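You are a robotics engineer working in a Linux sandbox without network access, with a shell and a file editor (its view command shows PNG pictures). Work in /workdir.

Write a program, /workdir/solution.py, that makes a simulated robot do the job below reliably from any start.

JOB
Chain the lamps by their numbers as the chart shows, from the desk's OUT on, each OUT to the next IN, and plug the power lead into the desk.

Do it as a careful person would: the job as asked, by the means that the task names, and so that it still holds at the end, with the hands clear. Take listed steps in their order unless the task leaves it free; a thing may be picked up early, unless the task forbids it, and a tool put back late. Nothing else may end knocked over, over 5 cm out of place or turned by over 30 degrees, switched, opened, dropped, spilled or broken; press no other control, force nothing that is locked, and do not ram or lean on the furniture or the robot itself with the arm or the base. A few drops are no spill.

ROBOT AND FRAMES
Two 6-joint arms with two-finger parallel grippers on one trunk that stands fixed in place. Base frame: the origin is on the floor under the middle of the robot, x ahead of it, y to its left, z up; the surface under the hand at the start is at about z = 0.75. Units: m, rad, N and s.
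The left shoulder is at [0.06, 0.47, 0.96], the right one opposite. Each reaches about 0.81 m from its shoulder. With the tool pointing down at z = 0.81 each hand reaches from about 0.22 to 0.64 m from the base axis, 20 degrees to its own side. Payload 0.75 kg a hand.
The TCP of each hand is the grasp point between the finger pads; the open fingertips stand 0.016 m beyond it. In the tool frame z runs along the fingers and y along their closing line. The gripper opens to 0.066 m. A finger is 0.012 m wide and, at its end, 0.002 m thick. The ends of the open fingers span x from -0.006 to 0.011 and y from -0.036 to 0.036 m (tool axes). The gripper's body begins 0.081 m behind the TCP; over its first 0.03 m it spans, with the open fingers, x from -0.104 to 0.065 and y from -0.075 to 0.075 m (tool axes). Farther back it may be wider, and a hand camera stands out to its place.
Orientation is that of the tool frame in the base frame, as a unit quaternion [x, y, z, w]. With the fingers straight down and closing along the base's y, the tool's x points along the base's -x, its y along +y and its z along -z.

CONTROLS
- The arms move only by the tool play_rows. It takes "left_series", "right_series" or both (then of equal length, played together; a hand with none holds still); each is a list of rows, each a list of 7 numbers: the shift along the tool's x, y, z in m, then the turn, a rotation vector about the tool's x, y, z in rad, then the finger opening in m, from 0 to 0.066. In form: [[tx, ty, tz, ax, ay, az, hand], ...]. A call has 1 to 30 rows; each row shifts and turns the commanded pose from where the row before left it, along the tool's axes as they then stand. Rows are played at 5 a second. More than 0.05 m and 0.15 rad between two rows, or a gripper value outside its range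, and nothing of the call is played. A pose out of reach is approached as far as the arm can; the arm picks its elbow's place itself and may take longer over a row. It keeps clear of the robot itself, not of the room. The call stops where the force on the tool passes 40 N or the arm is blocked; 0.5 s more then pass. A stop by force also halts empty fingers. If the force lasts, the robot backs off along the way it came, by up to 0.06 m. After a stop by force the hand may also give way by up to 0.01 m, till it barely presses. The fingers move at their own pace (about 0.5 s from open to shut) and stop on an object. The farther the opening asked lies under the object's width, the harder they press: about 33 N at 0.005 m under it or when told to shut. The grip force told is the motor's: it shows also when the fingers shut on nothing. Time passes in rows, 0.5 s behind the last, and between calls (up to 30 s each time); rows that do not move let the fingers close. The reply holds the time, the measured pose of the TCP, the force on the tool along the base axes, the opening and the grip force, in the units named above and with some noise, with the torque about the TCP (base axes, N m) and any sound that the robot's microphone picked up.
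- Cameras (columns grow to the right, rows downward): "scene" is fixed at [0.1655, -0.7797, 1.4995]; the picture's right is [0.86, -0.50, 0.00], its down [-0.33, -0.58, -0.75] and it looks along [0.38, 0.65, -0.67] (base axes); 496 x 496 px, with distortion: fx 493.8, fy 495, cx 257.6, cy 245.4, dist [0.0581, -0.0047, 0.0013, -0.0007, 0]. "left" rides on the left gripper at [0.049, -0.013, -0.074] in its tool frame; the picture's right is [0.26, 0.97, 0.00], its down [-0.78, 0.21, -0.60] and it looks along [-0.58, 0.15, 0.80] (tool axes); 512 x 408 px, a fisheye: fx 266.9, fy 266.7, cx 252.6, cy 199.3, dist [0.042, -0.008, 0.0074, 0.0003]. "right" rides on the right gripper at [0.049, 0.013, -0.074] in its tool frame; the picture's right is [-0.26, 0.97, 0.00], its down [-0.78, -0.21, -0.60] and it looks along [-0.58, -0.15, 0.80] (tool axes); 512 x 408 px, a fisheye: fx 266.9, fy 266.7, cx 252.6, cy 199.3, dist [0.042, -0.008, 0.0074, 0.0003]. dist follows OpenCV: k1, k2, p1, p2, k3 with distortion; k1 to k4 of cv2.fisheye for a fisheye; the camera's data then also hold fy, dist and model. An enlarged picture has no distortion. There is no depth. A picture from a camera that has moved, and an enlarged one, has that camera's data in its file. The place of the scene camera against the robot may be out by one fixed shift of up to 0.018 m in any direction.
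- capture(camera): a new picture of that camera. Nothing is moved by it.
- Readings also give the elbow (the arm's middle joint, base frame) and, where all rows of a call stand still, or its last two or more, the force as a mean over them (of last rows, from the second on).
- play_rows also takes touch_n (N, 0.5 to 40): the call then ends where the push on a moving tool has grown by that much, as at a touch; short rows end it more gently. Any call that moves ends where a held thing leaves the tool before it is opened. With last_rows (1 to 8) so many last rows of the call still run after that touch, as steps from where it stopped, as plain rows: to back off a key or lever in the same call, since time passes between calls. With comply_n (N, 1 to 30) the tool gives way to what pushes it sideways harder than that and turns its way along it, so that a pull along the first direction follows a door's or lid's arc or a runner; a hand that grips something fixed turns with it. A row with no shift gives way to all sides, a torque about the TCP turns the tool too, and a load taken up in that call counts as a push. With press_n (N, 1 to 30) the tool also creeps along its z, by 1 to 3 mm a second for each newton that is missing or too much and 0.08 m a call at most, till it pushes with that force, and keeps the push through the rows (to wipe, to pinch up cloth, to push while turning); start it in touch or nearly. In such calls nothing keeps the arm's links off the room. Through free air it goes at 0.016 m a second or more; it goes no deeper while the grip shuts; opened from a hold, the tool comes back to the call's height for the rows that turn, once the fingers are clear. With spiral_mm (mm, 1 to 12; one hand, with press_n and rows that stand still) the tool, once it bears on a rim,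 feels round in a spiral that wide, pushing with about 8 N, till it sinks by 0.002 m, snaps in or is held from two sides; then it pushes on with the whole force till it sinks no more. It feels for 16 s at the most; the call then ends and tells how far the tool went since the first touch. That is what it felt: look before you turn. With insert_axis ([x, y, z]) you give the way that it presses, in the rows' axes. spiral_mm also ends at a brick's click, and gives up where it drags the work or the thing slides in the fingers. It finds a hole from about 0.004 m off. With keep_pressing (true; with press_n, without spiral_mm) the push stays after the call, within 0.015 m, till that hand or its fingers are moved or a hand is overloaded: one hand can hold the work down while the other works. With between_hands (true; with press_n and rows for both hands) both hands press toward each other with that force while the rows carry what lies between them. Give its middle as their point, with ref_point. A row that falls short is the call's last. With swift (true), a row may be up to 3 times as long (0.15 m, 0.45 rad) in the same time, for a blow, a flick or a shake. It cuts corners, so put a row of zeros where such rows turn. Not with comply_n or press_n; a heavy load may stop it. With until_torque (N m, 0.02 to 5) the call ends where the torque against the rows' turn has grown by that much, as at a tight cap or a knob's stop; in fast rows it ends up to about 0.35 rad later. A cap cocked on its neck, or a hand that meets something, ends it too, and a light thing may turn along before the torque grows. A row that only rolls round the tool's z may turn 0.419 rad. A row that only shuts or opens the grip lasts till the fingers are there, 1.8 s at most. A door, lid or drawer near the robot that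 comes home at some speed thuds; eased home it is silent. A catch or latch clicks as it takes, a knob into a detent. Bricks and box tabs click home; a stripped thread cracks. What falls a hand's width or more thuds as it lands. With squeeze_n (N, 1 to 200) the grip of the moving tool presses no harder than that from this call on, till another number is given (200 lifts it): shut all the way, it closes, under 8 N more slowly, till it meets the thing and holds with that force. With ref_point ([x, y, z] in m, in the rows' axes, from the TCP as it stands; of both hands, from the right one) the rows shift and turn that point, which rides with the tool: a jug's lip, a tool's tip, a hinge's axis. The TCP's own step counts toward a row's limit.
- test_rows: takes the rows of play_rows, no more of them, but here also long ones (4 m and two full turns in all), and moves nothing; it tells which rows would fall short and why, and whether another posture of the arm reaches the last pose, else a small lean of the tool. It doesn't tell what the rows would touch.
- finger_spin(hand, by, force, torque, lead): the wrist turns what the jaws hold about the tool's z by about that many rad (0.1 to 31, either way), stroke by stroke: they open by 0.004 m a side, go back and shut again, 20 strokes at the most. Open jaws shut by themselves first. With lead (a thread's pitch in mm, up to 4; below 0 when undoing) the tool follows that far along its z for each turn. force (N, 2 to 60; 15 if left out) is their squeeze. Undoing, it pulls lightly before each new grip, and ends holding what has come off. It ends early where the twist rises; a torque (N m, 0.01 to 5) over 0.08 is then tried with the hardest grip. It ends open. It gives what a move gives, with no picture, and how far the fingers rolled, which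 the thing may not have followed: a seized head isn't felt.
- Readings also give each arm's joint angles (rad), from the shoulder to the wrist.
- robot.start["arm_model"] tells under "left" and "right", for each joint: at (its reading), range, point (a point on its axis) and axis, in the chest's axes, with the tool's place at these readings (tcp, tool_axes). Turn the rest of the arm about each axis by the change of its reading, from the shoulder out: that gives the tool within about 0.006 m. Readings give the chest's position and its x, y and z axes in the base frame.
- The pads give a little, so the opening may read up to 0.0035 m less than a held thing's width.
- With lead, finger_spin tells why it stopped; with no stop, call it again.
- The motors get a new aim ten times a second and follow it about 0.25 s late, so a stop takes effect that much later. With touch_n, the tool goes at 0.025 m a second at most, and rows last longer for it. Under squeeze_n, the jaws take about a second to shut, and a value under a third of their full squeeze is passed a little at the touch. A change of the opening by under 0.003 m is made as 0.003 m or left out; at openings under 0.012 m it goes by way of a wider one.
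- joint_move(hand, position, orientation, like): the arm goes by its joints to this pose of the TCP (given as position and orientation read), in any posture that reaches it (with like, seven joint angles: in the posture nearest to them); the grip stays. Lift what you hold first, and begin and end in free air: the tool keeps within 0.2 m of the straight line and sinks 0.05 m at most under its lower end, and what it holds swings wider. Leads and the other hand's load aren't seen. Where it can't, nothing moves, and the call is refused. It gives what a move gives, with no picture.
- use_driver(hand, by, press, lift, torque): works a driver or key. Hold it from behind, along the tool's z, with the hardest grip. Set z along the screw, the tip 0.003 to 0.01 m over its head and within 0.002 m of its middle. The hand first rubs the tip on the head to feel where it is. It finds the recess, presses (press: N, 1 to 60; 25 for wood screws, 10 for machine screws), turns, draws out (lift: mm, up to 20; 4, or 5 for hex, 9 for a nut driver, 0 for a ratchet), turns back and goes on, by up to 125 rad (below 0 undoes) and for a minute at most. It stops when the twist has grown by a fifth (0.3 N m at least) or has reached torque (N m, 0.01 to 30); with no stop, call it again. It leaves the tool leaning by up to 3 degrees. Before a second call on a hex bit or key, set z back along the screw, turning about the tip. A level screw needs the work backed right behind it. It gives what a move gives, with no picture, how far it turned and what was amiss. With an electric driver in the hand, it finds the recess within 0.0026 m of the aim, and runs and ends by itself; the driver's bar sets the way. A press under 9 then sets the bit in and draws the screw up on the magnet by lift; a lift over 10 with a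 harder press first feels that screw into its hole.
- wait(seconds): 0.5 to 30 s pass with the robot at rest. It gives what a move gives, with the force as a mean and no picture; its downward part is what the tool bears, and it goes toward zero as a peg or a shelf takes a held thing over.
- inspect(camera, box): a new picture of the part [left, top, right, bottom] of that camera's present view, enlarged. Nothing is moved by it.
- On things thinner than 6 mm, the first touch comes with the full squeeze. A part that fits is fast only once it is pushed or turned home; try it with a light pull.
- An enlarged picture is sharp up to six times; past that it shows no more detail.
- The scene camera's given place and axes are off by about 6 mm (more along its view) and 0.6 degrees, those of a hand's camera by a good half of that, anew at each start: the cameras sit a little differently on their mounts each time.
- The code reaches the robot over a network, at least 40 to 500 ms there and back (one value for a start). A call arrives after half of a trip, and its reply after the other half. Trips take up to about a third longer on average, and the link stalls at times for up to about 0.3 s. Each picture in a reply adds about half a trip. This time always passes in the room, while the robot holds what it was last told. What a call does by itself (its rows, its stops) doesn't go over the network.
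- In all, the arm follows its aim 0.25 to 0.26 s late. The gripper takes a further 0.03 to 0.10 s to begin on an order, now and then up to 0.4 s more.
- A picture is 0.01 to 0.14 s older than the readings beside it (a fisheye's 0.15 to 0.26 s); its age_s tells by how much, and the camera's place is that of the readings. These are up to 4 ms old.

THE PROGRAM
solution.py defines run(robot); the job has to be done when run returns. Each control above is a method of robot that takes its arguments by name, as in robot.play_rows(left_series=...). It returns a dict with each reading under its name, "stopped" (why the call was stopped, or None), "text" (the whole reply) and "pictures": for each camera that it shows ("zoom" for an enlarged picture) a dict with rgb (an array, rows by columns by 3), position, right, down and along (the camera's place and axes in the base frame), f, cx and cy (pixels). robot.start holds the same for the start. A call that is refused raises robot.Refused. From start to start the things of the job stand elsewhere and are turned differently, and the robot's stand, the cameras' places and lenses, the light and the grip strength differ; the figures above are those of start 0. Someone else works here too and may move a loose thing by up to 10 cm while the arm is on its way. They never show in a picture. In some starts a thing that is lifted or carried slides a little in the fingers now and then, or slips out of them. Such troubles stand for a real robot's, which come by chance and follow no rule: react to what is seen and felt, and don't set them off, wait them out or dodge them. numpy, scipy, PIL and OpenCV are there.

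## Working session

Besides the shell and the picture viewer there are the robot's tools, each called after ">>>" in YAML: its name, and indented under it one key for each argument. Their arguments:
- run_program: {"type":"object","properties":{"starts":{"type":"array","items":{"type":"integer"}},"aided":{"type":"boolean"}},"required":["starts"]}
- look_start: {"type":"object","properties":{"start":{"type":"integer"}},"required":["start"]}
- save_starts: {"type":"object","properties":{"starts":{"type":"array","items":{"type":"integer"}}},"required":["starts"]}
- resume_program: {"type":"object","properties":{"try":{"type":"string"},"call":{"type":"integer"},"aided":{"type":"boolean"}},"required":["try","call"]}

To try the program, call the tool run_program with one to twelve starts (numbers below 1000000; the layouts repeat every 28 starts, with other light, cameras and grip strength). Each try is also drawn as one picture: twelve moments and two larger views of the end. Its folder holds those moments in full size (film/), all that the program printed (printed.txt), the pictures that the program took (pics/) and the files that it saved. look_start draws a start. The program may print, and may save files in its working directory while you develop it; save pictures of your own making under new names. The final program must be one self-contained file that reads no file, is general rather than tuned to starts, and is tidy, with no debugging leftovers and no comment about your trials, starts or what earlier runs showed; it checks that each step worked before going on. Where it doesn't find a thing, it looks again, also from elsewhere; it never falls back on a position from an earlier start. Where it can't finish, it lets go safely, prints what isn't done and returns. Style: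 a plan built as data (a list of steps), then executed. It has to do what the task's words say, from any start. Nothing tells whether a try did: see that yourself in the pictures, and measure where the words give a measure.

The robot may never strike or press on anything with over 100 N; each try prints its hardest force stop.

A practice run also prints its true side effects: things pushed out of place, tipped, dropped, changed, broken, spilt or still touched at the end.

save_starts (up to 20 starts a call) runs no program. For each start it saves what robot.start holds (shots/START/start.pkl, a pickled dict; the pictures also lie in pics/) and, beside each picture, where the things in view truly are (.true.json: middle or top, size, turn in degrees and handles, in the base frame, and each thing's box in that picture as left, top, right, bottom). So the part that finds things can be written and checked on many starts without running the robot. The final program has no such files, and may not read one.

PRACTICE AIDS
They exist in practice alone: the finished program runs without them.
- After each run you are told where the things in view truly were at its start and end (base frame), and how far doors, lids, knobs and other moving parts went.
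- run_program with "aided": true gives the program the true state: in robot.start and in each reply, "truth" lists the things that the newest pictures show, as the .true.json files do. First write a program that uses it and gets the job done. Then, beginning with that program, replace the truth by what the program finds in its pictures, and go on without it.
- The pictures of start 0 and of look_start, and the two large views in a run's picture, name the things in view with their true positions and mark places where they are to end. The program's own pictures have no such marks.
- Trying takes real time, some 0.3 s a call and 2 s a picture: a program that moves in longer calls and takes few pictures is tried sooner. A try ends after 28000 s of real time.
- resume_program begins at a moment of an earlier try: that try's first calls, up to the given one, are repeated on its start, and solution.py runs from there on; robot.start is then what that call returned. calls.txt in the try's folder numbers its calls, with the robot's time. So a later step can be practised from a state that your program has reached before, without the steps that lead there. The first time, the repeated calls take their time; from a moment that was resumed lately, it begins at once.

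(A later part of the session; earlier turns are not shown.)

```bash
cd /workdir && cat runs/017_start0/trace.txt | cut -c1-210 | sed -n 1,330p
```

```text
   4     7 fingers True    1.7   -0.7    2.5 |   0.1  -0.1  -0.1
   8    12 lamps 2 2 [421.7  35.8 892.8]
  10    14 lamps 0 2 [424.4 140.3 890. ]
  12    16 lamps 0 2 [421.  250.4 891.2]
  15    20 fingers True    2.3    0.2   -8.8 |   0.1   0.0   0.3
  17    23 lamps 2 3 [415.1 -37.1 891.3]
  19    25 lamps 0 3 [ 421.5 -140.1  891.6]
  21    26 lamps 0 3 [ 421.7 -251.6  893.7]
  23    28 lamps 1 4 [ 419.4 -359.   892.7]
  25    30 lamps 1 5 [ 420.9 -466.9  884.1]
  27    32 lamps 1 5 [ 424.5 -579.1  887.4]
  27    32 False  497.7   49.5  750.0 |   0.0   0.0  -0.3 [0.36 0.22 0.2  0.12 0.16] [ 6.92 26.01]
  27    32 False  496.9  -78.2  750.0 |   0.0   0.0  -0.3 [0.37 0.52 0.64 0.34 0.49] [12.67 47.12]
  27    32 True  498.9  189.7  750.0 |   0.0   0.0   0.1 [0. 0. 0. 0. 0.] [0. 0.]
  27    32 False  496.3 -205.7  750.0 |   0.0   0.0  -0.1 [0.13 0.22 0.16 0.08 0.11] [ 3.95 15.01]
  27    32 False  496.2 -334.8  750.0 |   0.0   0.0  -0.4 [0.15 0.14 0.19 0.34 0.15] [ 6.54 25.04]
  27    32 False  482.9 -462.6  750.0 |   0.0   0.0   0.1 [0.31 0.35 0.52 0.32 0.69] [16.03 55.58]
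  29    34 over -0.451 [('orange', 410.0, -437.0, 11, 0.93), ('orange', 400.0, -382.0, 10, 0.94), ('blue', 351.0, -242.0, -20, 0.82)]
  31    38 over -0.312 [('orange', 399.0, -383.0, 11, 0.98), ('orange', 410.0, -438.0, 12, 0.92), ('red', 449.0, -72.0, -8, 0.71), ('blue', 352.0, -244.0, -20, 0.97), ('blue', 333.0, -297.0, -20, 0.94), ('white
  33    41 over -0.172 [('orange', 394.0, -383.0, 13, 0.35), ('orange', 400.0, -392.0, -10, 0.41), ('red', 459.0, -18.0, -11, 0.91), ('red', 441.0, -72.0, -10, 0.58), ('blue', 352.0, -244.0, -20, 1.0), ('blue',
  35    44 over -0.033 [('yellow', 397.0, 142.0, -6, 0.98), ('yellow', 399.0, 200.0, -5, 0.57), ('red', 458.0, -18.0, -11, 0.9), ('red', 448.0, -73.0, -11, 0.85), ('blue', 352.0, -245.0, -22, 0.9), ('blue', 354
  38    52 over 0.106 [('yellow', 397.0, 138.0, -7, 0.94), ('yellow', 403.0, 193.0, -6, 0.91), ('red', 450.0, -82.0, -11, 0.97), ('red', 446.0, -22.0, -8, 0.38), ('white', 377.0, -122.0, 6, 0.95), ('white', 226
  40    54 over 0.245 [('yellow', 398.0, 135.0, -6, 0.89), ('yellow', 404.0, 192.0, -5, 0.81), ('red', 463.0, -30.0, -7, 0.67)]
  40    54 [("the desk's OUT", 'yellow', 1, 0.155), ("lamp 1's IN", 'yellow', 0, 0.078), ("lamp 1's OUT", 'red', 1, 0.022), ("lamp 2's IN", 'red', 0, -0.178), ("lamp 2's OUT", 'white', -1, -0.234), ("lamp 3's I
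  42    57 over 0.143 [('yellow', 397.0, 137.0, -7, 0.94), ('yellow', 403.0, 193.0, -6, 0.94)]
  51    67 pick left tilt 15 yellow  404.9  195.6  785.2 |  -0.0  -2.7  -5.6 gap 15.8 seat   -0.2    0.4   -0.4 |   0.8  -2.6   0.3 q 0.99
  54    72   see True kin [-30.2   0.4  -0. ] vis [-31.6  -0.8  -1.9] seat    0.0   -0.0   -0.0 |  -0.1  -0.2  -0.1 q 0.95
  58    76   see True kin [-5.4 -0.7  0.2] vis [-5.5 -0.9  0.7] seat   -0.5   -0.1    0.5 |  -0.4   0.4   0.2 q 0.99
  61    80   press 5 [1.4 0.  1.1] F [-9.6  2.9  3.1] lag [12.7 10.8  0.4]
  62    80   see True kin [1.4 0.  1.1] vis [ 1.3 -0.5  1.2] seat   -0.1   -0.2    0.1 |  -0.1  -0.0  -0.3 q 1.00
  63    81   press 8 [ 4.4 -0.3  1.1] F [-17.1   7.1   2.8] lag [17.3 16.6  3.3]
  64    83   press 10 [ 5.7 -0.3  1.2] F [-21.1   7.    3.6] lag [23.4 21.1  4.4]
  65    84   press 12 [ 6.1 -0.2  1.2] F [-20.1   5.8   4.3] lag [28.5 25.2  5.8]
  66    85   press 14 [ 6.5 -0.3  1.3] F [-21.5   4.3   1.6] lag [32.7 29.5  7. ]
  67    86   press 16 [ 6.7 -0.2  1.5] F [-20.4   3.1   2.4] lag [37.  33.6  8.3]
  68    88   press 19 [7.2 0.3 1.4] F [-24.4   2.6   2.5] lag [42.8 39.6 10.5]
  69    89    !! None snap []
  69    89   press 22 [11.1  1.1  1.6] F [-27.9   2.8  -1.6] lag [45.4 45.8 12.4]
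  75    96 HOME the desk's OUT   -0.2    0.4    0.1 |   0.1   0.9   0.1 unit  500.5  189.7  750.0 |   0.0   0.0  -0.1
  77    98 over 0.165 [('yellow', 452.0, 114.0, 2, 0.9)]
  86   109 pick left tilt 15 yellow  452.0  121.1  784.6 |  -0.3  -1.5   1.6 gap 15.8 seat    1.8    0.3    1.4 |  -0.1  -1.7  -0.1 q 0.95
  89   113   see True kin [-30.8   3.1  -1.4] vis [-33.9   1.6  -2.1] seat   -0.6   -0.1    0.5 |  -0.1   0.2   0.1 q 0.95
  93   117   see True kin [-5.  -1.1  0.5] vis [-4.9 -1.3  0.5] seat    0.3    0.1   -0.2 |  -0.1  -0.1  -0.1 q 0.99
  95   118   see True kin [-5.  -0.9  0.3] vis [-4.1 -0.2 -0.1] seat    0.0    0.0   -0.0 |   0.0  -0.0   0.1 q 0.93
  98   123   press 5 [ 2.1 -0.1  0.5] F [-7.3  2.6  3.3] lag [16.6 13.4  0.2]
  99   123   see True kin [ 2.1 -0.1  0.5] vis [ 1.8 -0.4  0.8] seat   -0.0   -0.1    0.4 |  -0.0  -1.3  -0.2 q 0.98
 100   124   press 8 [4.7 0.2 0.8] F [-15.3   8.2   2.4] lag [24.8 20.6  2.6]
 101   126   press 10 [6.4 0.8 1.2] F [-20.    9.6   2.8] lag [31.7 26.2  3.5]
 102   127   press 12 [6.8 0.9 1.1] F [-18.3   5.6   3.2] lag [38.7 32.2  5. ]
 103   128   press 14 [7.4 1.3 0.9] F [-26.4  10.9   4. ] lag [44.  37.6  6.4]
 104   129    !! None snap []
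 104   129   press 16 [11.4  1.4  1. ] F [-18.1   1.5   1.9] lag [46.3 43.4  7.6]
 110   137 HOME lamp 1's IN   -0.0    0.3   -0.4 |   0.6   0.9   0.1 unit  499.7   50.4  750.0 |   0.0   0.0  -0.8
 113   143 over -0.051 [('red', 458.0, -18.0, -11, 0.8), ('red', 448.0, -73.0, -11, 0.9)]
 123   158 pick left tilt 35 red  462.1  -13.6  779.8 |   1.0  -0.7 -10.9 gap 15.8 seat    0.1    0.4    2.1 |   0.5  -1.1   0.4 q 0.96
 126   162   see True kin [-29.9   1.5  -2. ] vis [-31.6  -1.5  -1.7] seat   -0.3   -0.1    0.1 |  -0.3   0.1  -0.1 q 0.94
 130   166   see True kin [-5.4 -1.8  0.5] vis [-7.6 -2.8  0.9] seat    0.4   -0.0   -0.1 |  -0.6  -0.1  -0.1 q 1.00
 132   168   see True kin [-5.4  0.4 -0.9] vis [-7.2 -0.3 -0. ] seat   -1.4   -0.2    0.5 |   0.4   0.2   0.1 q 0.98
 135   172   press 5 [-5.6 -2.5  0.2] F [-14.8   8.6   6.3] lag [26.1 17.   1.5]
 136   172   see True kin [-5.6 -2.5  0.2] vis [-6.6 -1.9  0.1] seat   -0.0    0.1    0.1 |   0.2   0.0   0.2 q 0.98
 138   175   see True kin [-30.6  -0.   -1.6] vis [-24.2   1.6  -3. ] seat    1.7    0.3   -0.4 |  -0.5  -1.1  -0.2 q 1.00
 142   179   see True kin [-5.7 -0.4 -1.1] vis [-7.2 -0.2 -0.6] seat   -1.2   -0.1    0.5 |   0.2   0.0   0.3 q 0.92
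 145   184   press 5 [0.3 0.2 1.4] F [-11.8  10.    1.1] lag [19.3 14.8  0.9]
 146   184   see True kin [0.3 0.2 1.4] vis [-1.5 -0.5  1.4] seat    0.7   -0.1   -0.0 |  -0.4  -0.3  -0.4 q 0.97
 147   185   press 8 [ 1.  -0.4  1.7] F [-12.3   6.1   0.6] lag [27.4 23.1  4. ]
 148   187   press 10 [ 2.9 -0.4  1.8] F [-15.2   7.5   1.3] lag [34.8 29.4  5.6]
 149   188   press 12 [ 3.2 -0.3  1.9] F [-18.9   9.    0.9] lag [42.9 35.3  6.9]
 150   189   press 14 [ 3.5 -0.1  1.9] F [-17.9   5.8   1.8] lag [49.5 41.4  8.3]
 151   190   press 16 [ 3.7 -0.   2. ] F [-22.6   9.    1.3] lag [53.9 44.6 10.1]
 152   191    !! None snap []
 152   191   press 19 [7.9 0.1 2.2] F [-15.8  -1.3  -1.8] lag [51.8 42.4 13.9]
 158   198 HOME lamp 1's OUT   -0.3    0.4   -0.2 |   0.5   1.0  -0.9 unit  500.4   49.8  750.0 |   0.0   0.0  -0.6
 161   205 over -0.045 [('red', 449.0, -74.0, -18, 0.83)]
 170   215 pick right tilt 15 red  451.1  -74.2  779.9 |  -1.8  -0.4 -18.2 gap 15.8 seat    0.2   -0.3    1.2 |  -1.4  -0.7   0.1 q 0.92
 173   220   see True kin [-31.7  -0.2   1. ] vis [-32.8   0.8   0.2] seat    0.0   -0.0   -0.0 |   1.2  -0.1  -0.1 q 1.00
 177   224   see True kin [-5.2  0.4 -0. ] vis [-5.5  0.6 -0.3] seat    0.0    0.0   -0.0 |   0.3   0.0   0.0 q 0.99
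 180   228   press 5 [ 1.9 -0.4  0.2] F [-6.7 -0.2  1.5] lag [11.2 -9.1 -0. ]
 181   228   see True kin [ 1.9 -0.4  0.2] vis [1.2 0.  0.5] seat   -0.2    0.1    0.2 |   0.1  -0.3   0.2 q 1.00
 182   230   press 8 [ 2.2 -0.3  0.3] F [-11.6  -3.2   2. ] lag [ 17.9 -14.3   2.3]
 183   231   press 10 [ 5.2 -0.6  0.6] F [-12.8  -2.4  -0.7] lag [ 19.7 -17.9   3.1]
 184   232   press 12 [6.9 0.  0.4] F [-17.   -3.7   1.3] lag [ 24.8 -22.6   5. ]
 185   233   press 14 [ 8.  -0.2  0.4] F [-21.9  -3.4   1.7] lag [ 29.2 -25.9   6. ]
 186   234   press 16 [ 8.5 -0.4  0.4] F [-23.   -4.6   2.3] lag [ 33.4 -30.    7.4]
 187   236    !! None snap []
 187   236   press 19 [12.7 -1.1  0.4] F [-18.9  -0.2   0.8] lag [ 35.2 -35.    9.4]
 193   242 HOME lamp 2's IN    0.2   -0.2   -0.2 |  -0.1  -0.0  -0.4 unit  498.5 -206.8  750.0 |   0.0   0.0  -0.1
 195   245 over -0.122 [('white', 383.0, -168.0, 10, 1.0), ('white', 372.0, -122.0, -170, 0.73)]
 204   256 pick right tilt 15 white  383.4 -165.7  787.4 |   0.1  -0.8  10.3 gap 15.8 seat    1.4    0.0    1.8 |  -0.8  -0.8   0.2 q 0.90
 207   260   see True kin [-30.4   1.    0.5] vis [-30.3   1.2  -0.2] seat    0.0   -0.0   -0.0 |  -0.1  -0.0  -0.1 q 0.99
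 211   264   see True kin [-6.5  0.2 -0.4] vis [-6.8  0.3 -0.6] seat   -0.2    0.1    0.2 |   0.2   0.0  -0.0 q 0.89
 214   268   press 5 [ 1.8 -0.1  0.4] F [-12.   -4.2   2.5] lag [ 9.6 -7.9  0.5]
 215   268   see True kin [ 1.8 -0.1  0.4] vis [2.3 0.2 0.2] seat    0.1   -0.1   -0.0 |  -0.1  -0.0  -0.1 q 0.98
 216   270   press 8 [ 5.7 -0.2  0.4] F [-10.6  -0.8   3.2] lag [ 12.6 -11.6   2.7]
 217   271   press 10 [ 6.9 -0.3  0.3] F [-19.4  -5.    4.2] lag [ 17.7 -14.7   4.4]
 218   272   press 12 [ 7.7 -0.4  0.3] F [-22.3  -5.7   5.2] lag [ 21.1 -17.6   5.3]
 219   273   press 14 [ 9.8 -0.5  0.5] F [-15.9  -1.6   0.2] lag [ 22.8 -20.2   6.7]
 220   274    !! None snap []
 220   274   press 16 [11.7 -0.7  0.3] F [-23.4  -2.8   1.4] lag [ 25.8 -23.2   8.4]
 226   281 HOME lamp 2's OUT   -0.2   -0.1    0.1 |   0.9   0.5   0.0 unit  498.3 -206.8  750.0 |   0.0   0.0  -0.1
 228   283 over -0.145 [('white', 408.0, -107.0, 44, 0.72)]
 237   295 pick right tilt 20 white  408.2 -106.4  784.1 |   0.6  -0.6  45.3 gap 15.8 seat   -7.5   -0.1    2.0 |   0.0  -1.2   0.4 q 0.95
 240   300   see True kin [-31.3  -1.    1.3] vis [-32.7  -0.4   0.9] seat   -0.2    0.1    0.1 |  -0.3   0.1   0.1 q 1.00
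 244   304   see True kin [-5.6  0.3 -0.1] vis [-5.4  0.2 -0.8] seat    0.1   -0.0   -0.1 |   0.1  -0.0  -0.0 q 1.00
 247   308   press 5 [ 2.8 -0.2  0.2] F [-14.1  -9.7   5.3] lag [ 15.7 -14.1  -0.9]
 248   308   see True kin [ 2.8 -0.2  0.2] vis [2.1 0.4 0.2] seat   -0.0    0.1   -0.1 |   0.0   0.3   0.1 q 1.00
 249   310   press 8 [ 5.1 -0.2  0.4] F [-16.5  -8.5   3.1] lag [ 25.3 -22.3   1.2]
 250   312   press 10 [7.1 0.3 0.2] F [-17.   -7.5   2.5] lag [ 32.5 -29.4   2.8]
 251   313   press 12 [7.5 0.1 0.2] F [-18.8  -6.7   2.8] lag [ 40.4 -35.1   4. ]
 252   314    !! None snap []
 252   314   press 14 [11.2 -0.7  0.4] F [-16.9  -4.9   0.6] lag [ 43.3 -40.6   5.1]
 258   321 HOME lamp 3's IN   -0.0   -0.2   -0.1 |  -0.2  -0.1   0.3 unit  498.3  -77.8  750.0 |   0.0   0.0  -0.1
 260   324 over -0.244 [('blue', 352.0, -242.0, -19, 0.9), ('blue', 332.0, -297.0, -20, 0.99)]
 269   334 pick right tilt 15 blue  355.0 -240.9  785.5 |  -1.1  -1.0 -18.4 gap 15.8 seat    1.2   -0.3   -0.3 |  -1.3  -1.2   0.4 q 0.93
 272   340   see True kin [-29.1   0.8   0.8] vis [-29.6   1.8   0.3] seat   -0.2    0.0    0.1 |   0.6   0.1  -0.2 q 0.92
 276   344   see True kin [-6.4 -1.2 -1.1] vis [-6.4 -1.1 -1.5] seat    0.7   -0.2   -0.6 |   0.2  -0.4   0.1 q 0.92
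 278   345   see True kin [-4.6 -1.4 -0.7] vis [-5.9 -1.  -0.1] seat   -0.8    0.2    0.7 |   0.3   0.4  -0.4 q 0.90
 280   347   see True kin [-3.1 -0.3  0.1] vis [-2.   0.  -0.4] seat    0.3   -0.1   -0.3 |   0.9  -0.6   0.2 q 0.97
 283   350   press 5 [ 2.8 -0.8 -0.1] F [-10.2  -5.2   1.6] lag [ 13.3 -10.8   0.1]
 284   350   see True kin [ 2.8 -0.8 -0.1] vis [1.9 0.4 0.5] seat   -0.5    0.3    0.6 |  -0.0   0.1   0.3 q 0.95
 285   352   press 8 [ 4.5 -0.3  0.5] F [-10.5  -2.9   1.7] lag [ 21.3 -17.8   1.9]
 286   354   press 10 [ 6.3 -0.   0.5] F [-18.   -6.4   0.9] lag [ 27.3 -23.9   3.1]
 287   355   press 12 [ 6.7 -0.1  0.5] F [-21.3  -6.7   1.8] lag [ 33.8 -28.8   4.4]
 288   356   press 14 [ 7.1 -0.3  0.3] F [-24.6  -7.8   2.5] lag [ 38.8 -33.6   5.8]
 289   357   press 16 [ 7.5 -0.5  0.3] F [-25.3  -6.3   3. ] lag [ 43.8 -39.    6.8]
 290   358   press 19 [ 9.  -0.5  0.2] F [-14.1   3.7  -3.9] lag [ 50.  -46.8   9. ]
 291   359    !! None snap []
 291   359   press 22 [12.1 -0.5  0.4] F [-26.   -3.2   0.5] lag [ 51.2 -46.2  11.9]
 297   366 HOME lamp 3's OUT    0.1   -0.2   -0.2 |  -0.5  -0.4  -0.0 unit  498.7  -78.6  750.0 |   0.0   0.0  -0.0
 299   369 over -0.270 [('blue', 336.0, -300.0, -80, 1.0)]
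 308   381 pick right tilt 10 blue  339.8 -297.5  784.9 |  -1.7  -0.2 -78.0 gap 15.9 seat    2.7   -0.1    1.1 |  -1.6  -2.5   0.7 q 0.88
 311   387   see True kin [-30.    2.6  -0.9] vis [-31.4   2.3  -1.3] seat   -0.2   -0.1    0.2 |   1.2   0.4  -0.6 q 0.96
 315   391   see True kin [-5.5  0.9  0.1] vis [-5.4  1.2  0.2] seat    0.1   -0.0   -0.1 |   0.6  -0.1  -0.1 q 0.96
 317   393   see True kin [-4.7  0.3 -0.8] vis [-4.4  0.7 -0.7] seat    0.1   -0.0   -0.1 |   0.2  -0.1  -0.0 q 0.99
 320   396   press 5 [ 1.5 -0.3  0. ] F [-10.6  -1.6   2.9] lag [ 8.6 -7.   2. ]
 321   396   see True kin [ 1.5 -0.3  0. ] vis [1.3 0.  0.3] seat    0.1    0.1    0.0 |   0.7  -0.7   0.4 q 1.00
 322   398   press 8 [ 2.6 -0.3  0.4] F [-14.1  -0.8  -1.4] lag [12.4 -9.8  3.9]
 323   399   press 10 [ 4.9 -0.2  0.4] F [-13.5  -0.3  -1.5] lag [ 13.7 -12.1   5.2]
 324   400   press 12 [6.4 0.6 0.5] F [-16.1  -1.5  -0.7] lag [ 17.  -14.8   6.5]
 325   401   press 14 [7.  0.4 0.3] F [-21.5  -2.3   1.6] lag [ 20.1 -16.1   7.9]
 326   402   press 16 [7.3 0.2 0.2] F [-20.7  -0.7   1.1] lag [ 22.9 -18.4   9.1]
 327   403   press 19 [7.7 0.  0. ] F [-23.4  -1.7   0.7] lag [ 26.2 -21.4  11.2]
 328   404   press 22 [ 8.3 -0.8  0.1] F [-29.1  -1.7  -1.7] lag [ 29.5 -23.7  13.1]
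 329   405   press 25 [ 8.9 -0.6 -0. ] F [-27.9   0.4  -0.7] lag [ 32.9 -27.8  15.3]
 330   406    !! None snap []
 330   406   press 28 [12.7 -0.8  1. ] F [-29.5   1.   -2.5] lag [ 33.2 -30.1  16.5]
 336   413 HOME lamp 4's IN    0.2   -0.1   -0.2 |   0.9  -0.6  -0.4 unit  497.8 -334.3  750.0 |   0.0   0.0  -0.1
 338   416 over -0.410 [('orange', 409.0, -438.0, 11, 0.93), ('orange', 398.0, -382.0, 12, 0.97)]
 347   426 pick right tilt 5 orange  399.9 -379.3  784.6 |   0.0  -1.1  11.3 gap 15.8 seat   -1.7   -0.2    1.2 |  -1.0  -1.2  -0.3 q 0.94
 350   430   see True kin [-31.2   3.1  -0.4] vis [-31.1   3.6  -0.7] seat   -0.3    0.1    0.3 |  -0.3   0.2  -0.0 q 1.00
 354   434   see True kin [-5.4  3.9  2.9] vis [-5.7  4.1  2.3] seat   -0.1    0.0    0.0 |  -0.0  -0.0   0.0 q 0.98
 356   436   see True kin [-3.8  3.8  2.5] vis [-4.1  4.2  2.6] seat   -0.0    0.0    0.0 |  -0.1   0.1  -0.0 q 1.00
 358   437   see True kin [-3.2  3.7  2.5] vis [-3.3  3.9  2.5] seat   -0.0   -0.0   -0.0 |  -0.1   0.1  -0.0 q 0.99
 360   439   see True kin [-2.2  3.5  2.4] vis [-3.   3.8  2.9] seat    0.0   -0.0   -0.0 |   0.1   0.0  -0.0 q 1.00
 362   442    !! stopped in row 1 (right hand): the force on the tool passed its limit at 40 N (the readings are from after the stop); the commanded pose is now the measured one None []
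 363   444   press 5 [-2.5  3.5  3.2] F [-27.4   0.2  22.3] lag [  9.4 -19.3  -9.9]
 364   444   see True kin [-2.5  3.5  3.2] vis [-3.8  4.3  3.7] seat   -0.1    0.2    0.1 |   0.2  -0.0   0.3 q 0.98
< truncated lines 157-169 >
...   press 5 [ 0.2 -1.5  0.3] F [-15.4   0.4   8.5] lag [  6.7 -11.6  -2.4]
 396   474   see True kin [ 0.2 -1.5  0.3] vis [ 1.7 -1.6  0.1] seat   -0.0    0.1    0.0 |   0.1   0.1   0.3 q 0.98
 397   475   press 8 [ 2.  -1.8  0.3] F [-19.3   0.8   9.7] lag [  9.5 -14.5  -1.2]
 398   476   press 10 [ 2.4 -2.5 -0.1] F [-19.6   2.    6.2] lag [ 11.6 -15.2   0.6]
 399   477   press 12 [ 2.5 -2.5 -0.1] F [-20.7   1.5   7.5] lag [ 13.8 -17.2   1.6]
 400   478   press 14 [ 2.6 -2.5 -0.1] F [-21.8   1.7   8.4] lag [ 15.8 -18.4   2.9]
 401   479   press 16 [ 2.7 -2.5 -0.2] F [-24.7   1.6   7.8] lag [ 17.8 -19.6   4.3]
 402   480   press 19 [ 2.8 -2.4 -0.1] F [-28.1   1.4   6.7] lag [ 20.8 -21.5   6. ]
 403   481   press 22 [ 3.3 -2.4 -0.3] F [-22.7   3.5   6.8] lag [ 23.3 -23.4   8.3]
 404   482   press 25 [ 3.5 -2.4 -0.3] F [-32.3   1.9   5.2] lag [ 26.6 -25.4  10.3]
 405   483   press 28 [ 3.5 -2.4 -0.3] F [-33.    2.    5.4] lag [ 29.7 -27.4  12.3]
 407   486   press -3 [-4.6 -3.4 -1.3] F [ 7.9  3.4 -0.5] lag [-0.1 -3.4  2. ]
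 409   488   see True kin [-31.  -11.4  -2.6] vis [-33.8 -12.1   0. ] seat   -0.0   -0.1   -0.3 |  -0.0   0.5  -0.1 q 0.99
 413   493   see True kin [-4.4 -4.2  0. ] vis [-5.7 -3.9  0.3] seat   -0.0   -0.0    0.0 |  -0.1  -0.1  -0.0 q 0.96
 415   494   see True kin [-3.4 -2.5  1. ] vis [-3.3 -2.4  0.7] seat   -0.0    0.0   -0.0 |   0.0   0.1   0.0 q 0.95
 417   496   see True kin [-1.9 -2.   0.7] vis [-2.1 -2.1  0.4] seat   -0.0   -0.0    0.0 |   0.0  -0.0  -0.0 q 0.95
 419   497   see True kin [-1.7 -2.1  0.4] vis [-1.8 -2.2  0.1] seat   -0.0   -0.0   -0.0 |   0.0   0.1  -0.0 q 0.91
 422   501   press 5 [-1.1 -1.9  0.3] F [-27.9  -6.8  20.6] lag [ 5.8  1.6 -5.3]
 423   501   see True kin [-1.1 -1.9  0.3] vis [-1.4 -1.8 -0.3] seat   -0.1    0.1    0.1 |   0.2   0.1   0.3 q 0.98
 424   502   press 8 [-1.  -1.7 -0.3] F [-23.5  -4.7  18. ] lag [ 7.2 -1.9 -2.3]
 425   503   press 10 [-1.  -1.7 -0.3] F [-22.5  -3.2  14.7] lag [ 9.8 -3.4 -1.1]
 426   504   press 12 [-1.  -1.6 -0.4] F [-25.4  -2.8  14.6] lag [11.8 -4.5  0.4]
 427   505   press 14 [-0.8 -1.6 -0.5] F [-25.2  -1.9  15. ] lag [13.6 -5.8  1.7]
 428   506   press 16 [-0.8 -1.5 -0.6] F [-34.   -4.2  14.4] lag [15.8 -6.9  3. ]
 429   507   press 19 [-0.8 -1.5 -0.5] F [-36.5  -2.6  13.9] lag [18.8 -8.7  4.8]
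 430   508    !! stopped in row 1 (right hand): the force on the tool passed its limit at 40 N (the readings are from after the stop); the commanded pose is now the measured one None []
 430   508   press 22 [-1.2 -1.   0. ] F [-2.7  0.3  4.9] lag [ 22.1 -11.1   6.4]
 432   511   press -3 [-4.4  0.4 -1. ] F [ 8.   0.2 -0.2] lag [-5.3  6.4  0.9]
 434   512   see True kin [-31.4   4.   -4.4] vis [-32.8   2.7  -2.4] seat   -0.0   -0.3   -0.0 |  -0.1  -0.2  -0.9 q 0.95
 438   517   see True kin [-6.2  4.3  1. ] vis [-7.5  4.9 -0.5] seat    0.0    0.0   -0.0 |   0.1   0.0   0.1 q 0.94
 440   518   see True kin [-3.7  3.7  0.5] vis [-2.9  3.8 -0.4] seat    0.0   -0.0   -0.0 |  -0.0   0.0  -0.0 q 0.93
 442   520   see True kin [-3.   3.8 -0.2] vis [-3.3  3.6  0.2] seat    0.0    0.0    0.0 |  -0.0  -0.0   0.0 q 0.94
 444   521   see True kin [-3.5  3.5  0.4] vis [-3.6  3.7  0.6] seat    0.0   -0.0   -0.0 |   0.0  -0.0   0.0 q 0.93
 447   525   press 5 [-2.4  2.6  1.6] F [-26.9  -1.5  15.7] lag [  8.7 -13.9  -5.3]
 448   525   see True kin [-2.4  2.6  1.6] vis [-2.8  3.4  1. ] seat   -0.1    0.1    0.0 |   0.1   0.2   0.3 q 0.91
 450   527   see True kin [-30.6  -8.2  -3.3] vis [-28.9  -8.6  -2. ] seat    0.0   -0.1   -0.0 |  -0.2  -0.2  -0.2 q 0.98
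 454   532   see True kin [-4.1 -4.   0.9] vis [-6.8 -3.7 -0.1] seat   -0.0    0.0    0.0 |  -0.0  -0.1   0.0 q 0.94
 456   533   see True kin [-4.6 -3.1  0.7] vis [-4.  -3.2 -0.3] seat   -0.0   -0.0   -0.0 |  -0.1   0.1  -0.0 q 0.98
 458   534   see True kin [-3.  -2.8  0.3] vis [-2.3 -2.7 -0.4] seat    0.1    0.0   -0.1 |   0.2  -0.1   0.1 q 0.98
 460   536   see True kin [-2.2 -2.8 -0.2] vis [-1.9 -2.6 -0.6] seat   -0.1    0.0    0.1 |  -0.1  -0.0   0.0 q 0.96
 463   540   press 5 [-0.2 -1.   0.1] F [-15.3  -1.8   6.3] lag [ 3.4 -1.  -3.6]
 464   540   see True kin [-0.2 -1.   0.1] vis [-0.3 -0.4  1.6] seat   -0.0    0.1   -0.0 |   0.1   0.2   0.3 q 1.00
 465   541   press 8 [ 1.8 -0.2  1.4] F [-5.6 -0.5  3.1] lag [ 4.2 -2.9 -1.3]
 466   542   press 10 [ 2.  -0.4  1.1] F [-13.   -0.9   2.8] lag [ 8.1 -3.9  0.1]
 467   543   press 12 [ 4.1 -0.2  1.2] F [-12.9  -0.9   1.5] lag [ 8.4 -5.2  1.2]
 468   544   press 14 [ 5.4 -0.3  1.5] F [-17.8  -1.9   1.8] lag [11.2 -6.3  2.3]
 469   545   press 16 [ 6.4 -0.2  1.6] F [-19.7  -0.7   2.4] lag [13.3 -8.   3.8]
 470   546   press 19 [ 6.8 -0.2  1.7] F [-24.2  -1.    1.2] lag [16.9 -9.9  5.8]
 471   547   press 22 [ 7.3 -0.1  1.6] F [-22.9  -0.6   2.8] lag [ 19.8 -11.8   8.1]
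 472   548    !! None snap []
 472   548   press 25 [11.3 -0.4  1.7] F [-19.5   0.   -0.9] lag [ 19.4 -13.4  10.1]
 478   555 HOME lamp 4's OUT   -0.3   -0.1    0.0 |   0.4  -0.4  -0.4 unit  497.3 -334.0  750.0 |   0.0   0.0   0.1
 480   557 over -0.410 [('orange', 421.0, -449.0, -30, 0.94)]
 489   567 pick right tilt 5 orange  425.1 -448.4  785.3 |  -1.2  -1.3 -30.5 gap 15.8 seat    0.8   -0.2   -0.9 |  -1.4  -1.0   0.0 q 0.95
 492   572   see True kin [-30.    0.    0.3] vis [-31.6  -0.2  -0. ] seat   -0.2    0.0    0.2 |   0.5   0.4  -0.3 q 0.94
 496   576   see True kin [-6.5  0.9  0.8] vis [-6.5  1.1  0.7] seat   -0.1    0.1    0.1 |   0.4  -0.3   0.2 q 0.90
 498   578   see True kin [-3.6 -0.   1.9] vis [-3.6 -0.2  1.9] seat    0.1   -0.1   -0.1 |  -0.1  -0.1  -0.1 q 0.93
 500   579   see True kin [-2.2 -0.3  1.7] vis [-2.4 -0.2  1.9] seat   -0.0   -0.0    0.0 |  -0.0  -0.0  -0.1 q 0.96
 502   581   see True kin [-1.9 -1.   1.8] vis [-1.9 -0.6  1.7] seat    0.0    0.0   -0.0 |  -0.0   0.1   0.0 q 0.96
 505   584   press 5 [ 2.5 -0.4  2.3] F [-15.8  -0.3   7.8] lag [ 3.7 -1.9 -3.3]
 506   584   see True kin [ 2.5 -0.4  2.3] vis [-1.3  1.1  3. ] seat   -0.3    0.2    0.3 |   0.0   0.1   0.2 q 0.98
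 507   586   press -3 [-7.8  0.8  1.8] F [ 7.1 -0.2 -2.8] lag [-0.9  1.2  3.6]
 509   588   see True kin [-30.1  -0.5  -1.2] vis [-26.9  -1.4  -1.8] seat    0.3   -0.2   -0.8 |   0.1   1.2  -0.2 q 0.96
 513   592   see True kin [-5.5  0.2 -0.4] vis [-5.9  0.7 -0.4] seat   -0.2    0.1    0.2 |  -0.0  -0.0  -0.0 q 0.96
 516   595   press 5 [-0.7  0.4  0.4] F [-16.7  -0.1   6.3] lag [ 8.2 -1.9  0.8]
 517   595   see True kin [-0.7  0.4  0.4] vis [-1.6  1.2  0.4] seat   -0.1    0.1    0.1 |   0.0   0.0   0.2 q 1.00
 518   597   press 8 [1.1 0.9 0.5] F [-6.3  0.7 -0.5] lag [ 7.8 -1.4  3.3]
 519   598   press 10 [5.4 2.1 1.3] F [-11.3  -0.9  -1.5] lag [ 8.  -3.3  3.9]
 520   599   press 12 [9.5 5.4 1.9] F [-14.1   0.8  -0.9] lag [10.  -5.7  5.5]
 521   600   press 14 [15.7 10.2  4.5] F [-15.5   2.3  -0.2] lag [ 9.8 -8.2  4.8]
 522   601   press 16 [15.9 10.4  3.8] F [-23.8   0.9  -0.6] lag [17.2 -4.9  9.2]
 523   602   press 19 [15.9 10.6  3.3] F [-23.8   0.    0. ] lag [20.  -5.7 10.9]
 524   604   press 22 [16.1 10.6  3.2] F [-23.5   0.6   0.4] lag [22.6 -6.3 12.6]
 525   604   press 25 [16.5 10.5  3. ] F [-25.5   1.3   0. ] lag [25.1 -7.1 14.8]
 526   605   press 28 [16.6 10.4  2.9] F [-33.5  -0.5   0.3] lag [28.  -7.8 16.9]
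 528   608   press -3 [ 2.6 -1.8  2.2] F [12.  -0.7 -7. ] lag [-2.9  3.9  5.8]
 529   609   press -3 [-0.1 -2.8  1.5] F [11.6 -0.8 -7.8] lag [-3.1  3.1  5.8]
 530   610   press -3 [-5.3 -3.4  1.2] F [ 8.4  0.5 -4.8] lag [-0.7  2.6  5.3]
 532   612   see True kin [-29.2  -0.9   1.6] vis [-22.4   2.8  -0.4] seat    0.2   -0.2   -0.7 |  -0.2   1.1  -0.5 q 0.96
 536   616   see True kin [-6.   0.6 -0.3] vis [-6.3  0.7 -0.1] seat   -0.2    0.0    0.2 |  -0.1  -0.0   0.0 q 0.96
 539   619   press 5 [0.7 0.1 1.1] F [-11.7  -0.7  -0.8] lag [ 6.3 -1.7  0.9]
 540   619   see True kin [0.7 0.1 1.1] vis [0.7 0.3 0.7] seat    0.0    0.1   -0.0 |   0.2   0.1   0.2 q 0.96
 541   621   press 8 [2.7 1.8 1.2] F [-9.3  1.  -0.5] lag [ 7.9 -3.6  2.7]
 542   622   press 10 [5.3 2.9 3. ] F [-9.2  0.4 -0.7] lag [ 9.1 -3.6  2.7]
 543   623   press 12 [5.8 3.7 3.2] F [-14.8   0.4  -2. ] lag [13.  -4.   5.7]
 544   624   press 14 [5.9 3.7 3.2] F [-19.3  -0.4  -0.5] lag [15.1 -3.8  7.1]
 545   625   press 16 [11.   2.9  5. ] F [-14.3   0.2  -1.5] lag [12.2 -3.3  7. ]
 546   626   press 19 [11.8  2.9  4.5] F [-20.   -0.2   0.3] lag [18.8 -4.9 11. ]
 547   627   press 22 [12.   2.8  4.5] F [-23.8   0.1   0.9] lag [22.1 -5.6 12.8]
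 548   628   press 25 [12.1  2.8  4.5] F [-29.5   0.4   1.6] lag [24.8 -6.4 14.8]
 549   630   press 28 [12.6  2.3  5. ] F [-28.2  -0.2  -0.8] lag [27.  -6.9 16.4]
 551   632   press -3 [-0.6 -2.1  0.2] F [ 11.6  -0.2 -11.3] lag [-0.4  3.8  8.4]
 552   634   press -3 [-7.  -2.  -0.6] F [ 8.6  1.3 -4.3] lag [-0.1  1.6  5.4]
 554   635   see True kin [-29.1   0.6   0.6] vis [-22.6   3.1   0.2] seat    0.2   -0.1   -0.4 |  -0.0   0.5  -0.2 q 1.00
 558   639   see True kin [-6.6 -0.4  0.6] vis [-6.7 -0.3  0.5] seat   -0.1    0.0    0.0 |  -0.1  -0.1   0.1 q 0.95
 560   641   see True kin [-3.9 -0.2 -0.8] vis [-4.   0.  -0.9] seat   -0.1    0.0    0.0 |  -0.0  -0.0   0.0 q 0.96
 563   644   press 5 [ 2.6 -0.6 -0.4] F [-7.1  0.1  2.3] lag [ 5.4 -1.6  0.3]
 564   644   see True kin [ 2.6 -0.6 -0.4] vis [ 2.1  0.2 -0.4] seat   -0.2    0.1    0.1 |   0.1   0.4   0.1 q 0.91
 565   646   press 8 [ 3.8  0.1 -0.7] F [-13.    0.1   2.6] lag [ 8.9 -2.5  2.9]
 566   647   press 10 [ 8.2  1.9 -0.5] F [-11.    2.4  -0.2] lag [ 8.2 -4.8  3.9]
 567   648   press 12 [11.2  4.4 -0.4] F [-16.1   1.4   0.5] lag [11.4 -6.5  5.3]
 568   649   press 14 [11.3  4.6 -0.7] F [-24.2   0.6   4.4] lag [16.  -4.7  6.9]
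 569   650   press 16 [11.5  4.5 -0.8] F [-27.5   1.2   7.4] lag [17.7 -5.1  8.1]
 570   651   press 19 [11.6  4.6 -0.8] F [-28.8   0.3   8.1] lag [20.5 -5.9 10.1]
 571   652   press 22 [11.9  4.6 -0.9] F [-28.4   0.3   5.6] lag [22.9 -6.7 12.2]
 572   653   press 25 [12.1  4.6 -0.9] F [-32.    0.3   6.4] lag [25.9 -7.5 14.4]
 573   654   press 28 [12.3  4.7 -0.8] F [-35.2  -0.4   5. ] lag [28.5 -8.3 16.5]
 575   657   press -3 [ 3.6 -0.1 -0.4] F [13.1  0.5 -5.6] lag [-3.4  1.2  4.2]
 576   658   press -3 [-1.2  0.1 -0.6] F [ 6.6 -0.1 -3.7] lag [-0.7  1.   4.5]
 577   659   press -3 [-7.3 -0.2 -2.3] F [ 8.1  0.  -4.4] lag [0.5 1.4 5.9]
 579   660   see True kin [-27.8  -1.2   0.9] vis [-23.9  -1.6   0.3] seat    0.2   -0.2   -0.1 |  -0.4  -0.3  -0.6 q 1.00
 583   664   see True kin [-6.9  0.7 -0.8] vis [-7.3  0.9 -0.3] seat   -0.2    0.1    0.2 |  -0.1  -0.1   0.1 q 0.94
 586   668   press 5 [1.2 0.8 0.3] F [-10.6  -1.2   0.4] lag [ 7.2 -1.6  1. ]
 587   668   see True kin [1.2 0.8 0.3] vis [ 1.5  0.8 -0.2] seat   -0.0    0.1   -0.0 |   0.1   0.2   0.2 q 0.96
 588   669   press 8 [3.2 1.4 0.1] F [-9.6  0.8 -1.2] lag [ 9.5 -2.7  2.9]
 589   670   press 10 [ 4.7  1.3 -0.6] F [-12.7  -0.1  -2.2] lag [11.5 -2.6  5.3]
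 590   671   press 12 [ 6.3  0.9 -0.9] F [-13.2   0.   -1.6] lag [13.4 -2.8  6.4]
 591   672   press 14 [ 8.1  0.7 -1.2] F [-18.3   0.3  -1.1] lag [14.9 -3.6  7.8]
 592   673   press 16 [ 8.3  0.7 -1.4] F [-24.3  -0.6   1.4] lag [18.3 -4.3  8.9]
 593   674   press 19 [ 8.5  0.7 -1.4] F [-22.9   0.4   2.1] lag [21.  -5.1 10.9]
 594   675   press 22 [ 8.6  0.8 -1.4] F [-31.4   0.    3.4] lag [23.8 -5.9 13. ]
 595   676   press 25 [ 8.8  0.7 -1.4] F [-31.7  -0.4   2.6] lag [26.4 -6.7 15.1]
 596   677   press 28 [ 8.9  0.8 -1.4] F [-35.7   0.4   2.9] lag [29.1 -7.5 17.1]
 598   680   press -3 [ 4.8 -0.  -1.2] F [13.7  1.4 -5.8] lag [-4.3  2.   4.9]
 599   681   press -3 [ 3.1 -0.1 -1.2] F [ 9.3 -0.2 -5.6] lag [-3.3  2.2  5. ]
 600   682   press -3 [-0.9  0.4 -1.5] F [ 7.3  1.2 -4.9] lag [-1.1  1.6  5.2]
 602   684   see True kin [-28.4  -0.    2.3] vis [-25.2   0.1   2.6] seat    0.3   -0.2   -0.3 |  -0.0   0.1  -0.2 q 0.97
 606   688   see True kin [-6.9 -1.3 -0.3] vis [-7.1 -1.  -0.1] seat   -0.2    0.1    0.2 |   0.0  -0.1   0.2 q 0.95
 609   692   press 5 [ 2.7 -0.9 -1.1] F [-9.2  0.1  0.1] lag [ 6.  -2.4  1.5]
 610   692   see True kin [ 2.7 -0.9 -1.1] vis [ 2.   0.  -0.8] seat   -0.1    0.1    0.0 |   0.1   0.3   0.1 q 0.93
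 611   693   press 8 [ 5.7 -0.2 -1. ] F [-12.4   0.    3.1] lag [ 7.7 -2.8  2.6]
 612   694   press 10 [ 6.2 -0.5 -1.5] F [-23.1  -1.    8.5] lag [12.7 -3.3  4.1]
 613   695   press 12 [ 7.8  0.3 -1.3] F [-23.8   0.2   8.6] lag [13.4 -5.1  4.9]
 614   696   press 14 [ 7.9  0.3 -1.3] F [-25.4   0.3   6.2] lag [16.7 -4.8  6.4]
 615   697   press 16 [ 8.   0.3 -1.4] F [-27.5  -0.3   5. ] lag [18.4 -5.4  7.7]
 616   698   press 19 [ 8.1  0.2 -1.3] F [-26.7   0.8   6.5] lag [21.2 -6.2  9.7]
 617   699   press 22 [ 8.4  0.2 -1.5] F [-28.2  -0.5   5.8] lag [23.7 -7.  12. ]
 618   700   press 25 [ 8.6  0.1 -1.4] F [-36.3  -0.5   6.3] lag [26.6 -7.8 14. ]
 619   701   press 28 [ 8.8  0.2 -1.4] F [-34.1   0.1   5.8] lag [29.1 -8.6 16.3]
 621   704   press -3 [ 4.1 -0.5 -1.1] F [13.1  0.6 -7. ] lag [-3.4  1.6  3.7]
 622   705   press -3 [ 2.  -0.7 -1.3] F [ 9.5  1.1 -5.1] lag [-2.7  1.5  4.3]
 623   706   press -3 [-2.2 -0.8 -1.2] F [ 6.9  0.2 -3.3] lag [-0.7  1.3  3.9]
 631   718 put down  420.8 -449.1  758.0 |   0.0   0.0 -30.5
 631   718 >>> lamp 5's IN: the plug didn't click into the socket
 636   724 over -0.449 [('orange', 420.0, -450.0, -32, 0.9)]
 645   734 pick right tilt 10 orange  424.2 -447.2  784.2 |   0.3  -1.6 -31.2 gap 15.8 seat    0.2   -0.3    1.0 |  -0.4  -0.8  -0.4 q 0.91
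 648   739   see True kin [-30.6   1.   -0.6] vis [-26.6   1.4  -2.3] seat   -0.1   -0.0    0.1 |  -0.1   0.1  -0.2 q 1.00
 652   743   see True kin [-6.5 -0.6  0.4] vis [-7.1 -0.4  0.6] seat   -0.2    0.1    0.2 |  -0.0  -0.0   0.1 q 0.96
 655   746   press 5 [ 1.4 -0.9  0.2] F [-10.2  -0.1   1.2] lag [ 7.1 -2.6  2. ]
 656   746   see True kin [ 1.4 -0.9  0.2] vis [ 1.3 -0.5 -0.1] seat   -0.1    0.1    0.1 |  -0.0   0.2   0.2 q 0.98
 657   748   press 8 [4.7 0.2 0.5] F [-11.9  -0.1  -2.3] lag [ 7.9 -4.7  3.7]
 658   749   press 10 [ 6.2  1.2 -0.2] F [-14.1   0.2  -3. ] lag [11.6 -5.5  6.3]
 659   750   press 12 [ 8.1  1.5 -0.7] F [-15.3   0.    0. ] lag [13.  -5.4  7.4]
 660   751   press 14 [ 8.2  1.4 -0.8] F [-21.   -0.6   1.4] lag [16.6 -5.6  8.4]
 661   752   press 16 [ 8.4  1.5 -0.8] F [-22.   -0.1   2.8] lag [18.3 -6.4  9.7]
 662   753   press 19 [ 8.6  1.4 -0.8] F [-20.9   0.5   2.4] lag [21.  -6.9 11.8]
 663   754   press 22 [ 8.7  1.3 -0.7] F [-24.4   0.5   1.1] lag [23.9 -7.7 13.9]
 664   755   press 25 [ 8.8  1.4 -0.7] F [-27.7  -0.2   0. ] lag [26.4 -8.5 16.2]
 665   756   press 28 [ 8.9  1.4 -0.7] F [-30.2  -0.1   0.3] lag [29.2 -9.2 18.4]
 667   759   press -3 [ 3.3 -0.5 -0.7] F [10.   0.9 -5.7] lag [-2.7  0.3  5.6]
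 668   760   press -3 [-2.4 -0.7 -1.3] F [ 8.1  1.  -3.6] lag [ 0.6 -0.2  6.1]
 670   762   see True kin [-28.8  -0.8   2.2] vis [-25.5  -0.5   1.8] seat    0.4   -0.2   -0.5 |   0.0   0.1  -0.2 q 1.00
```

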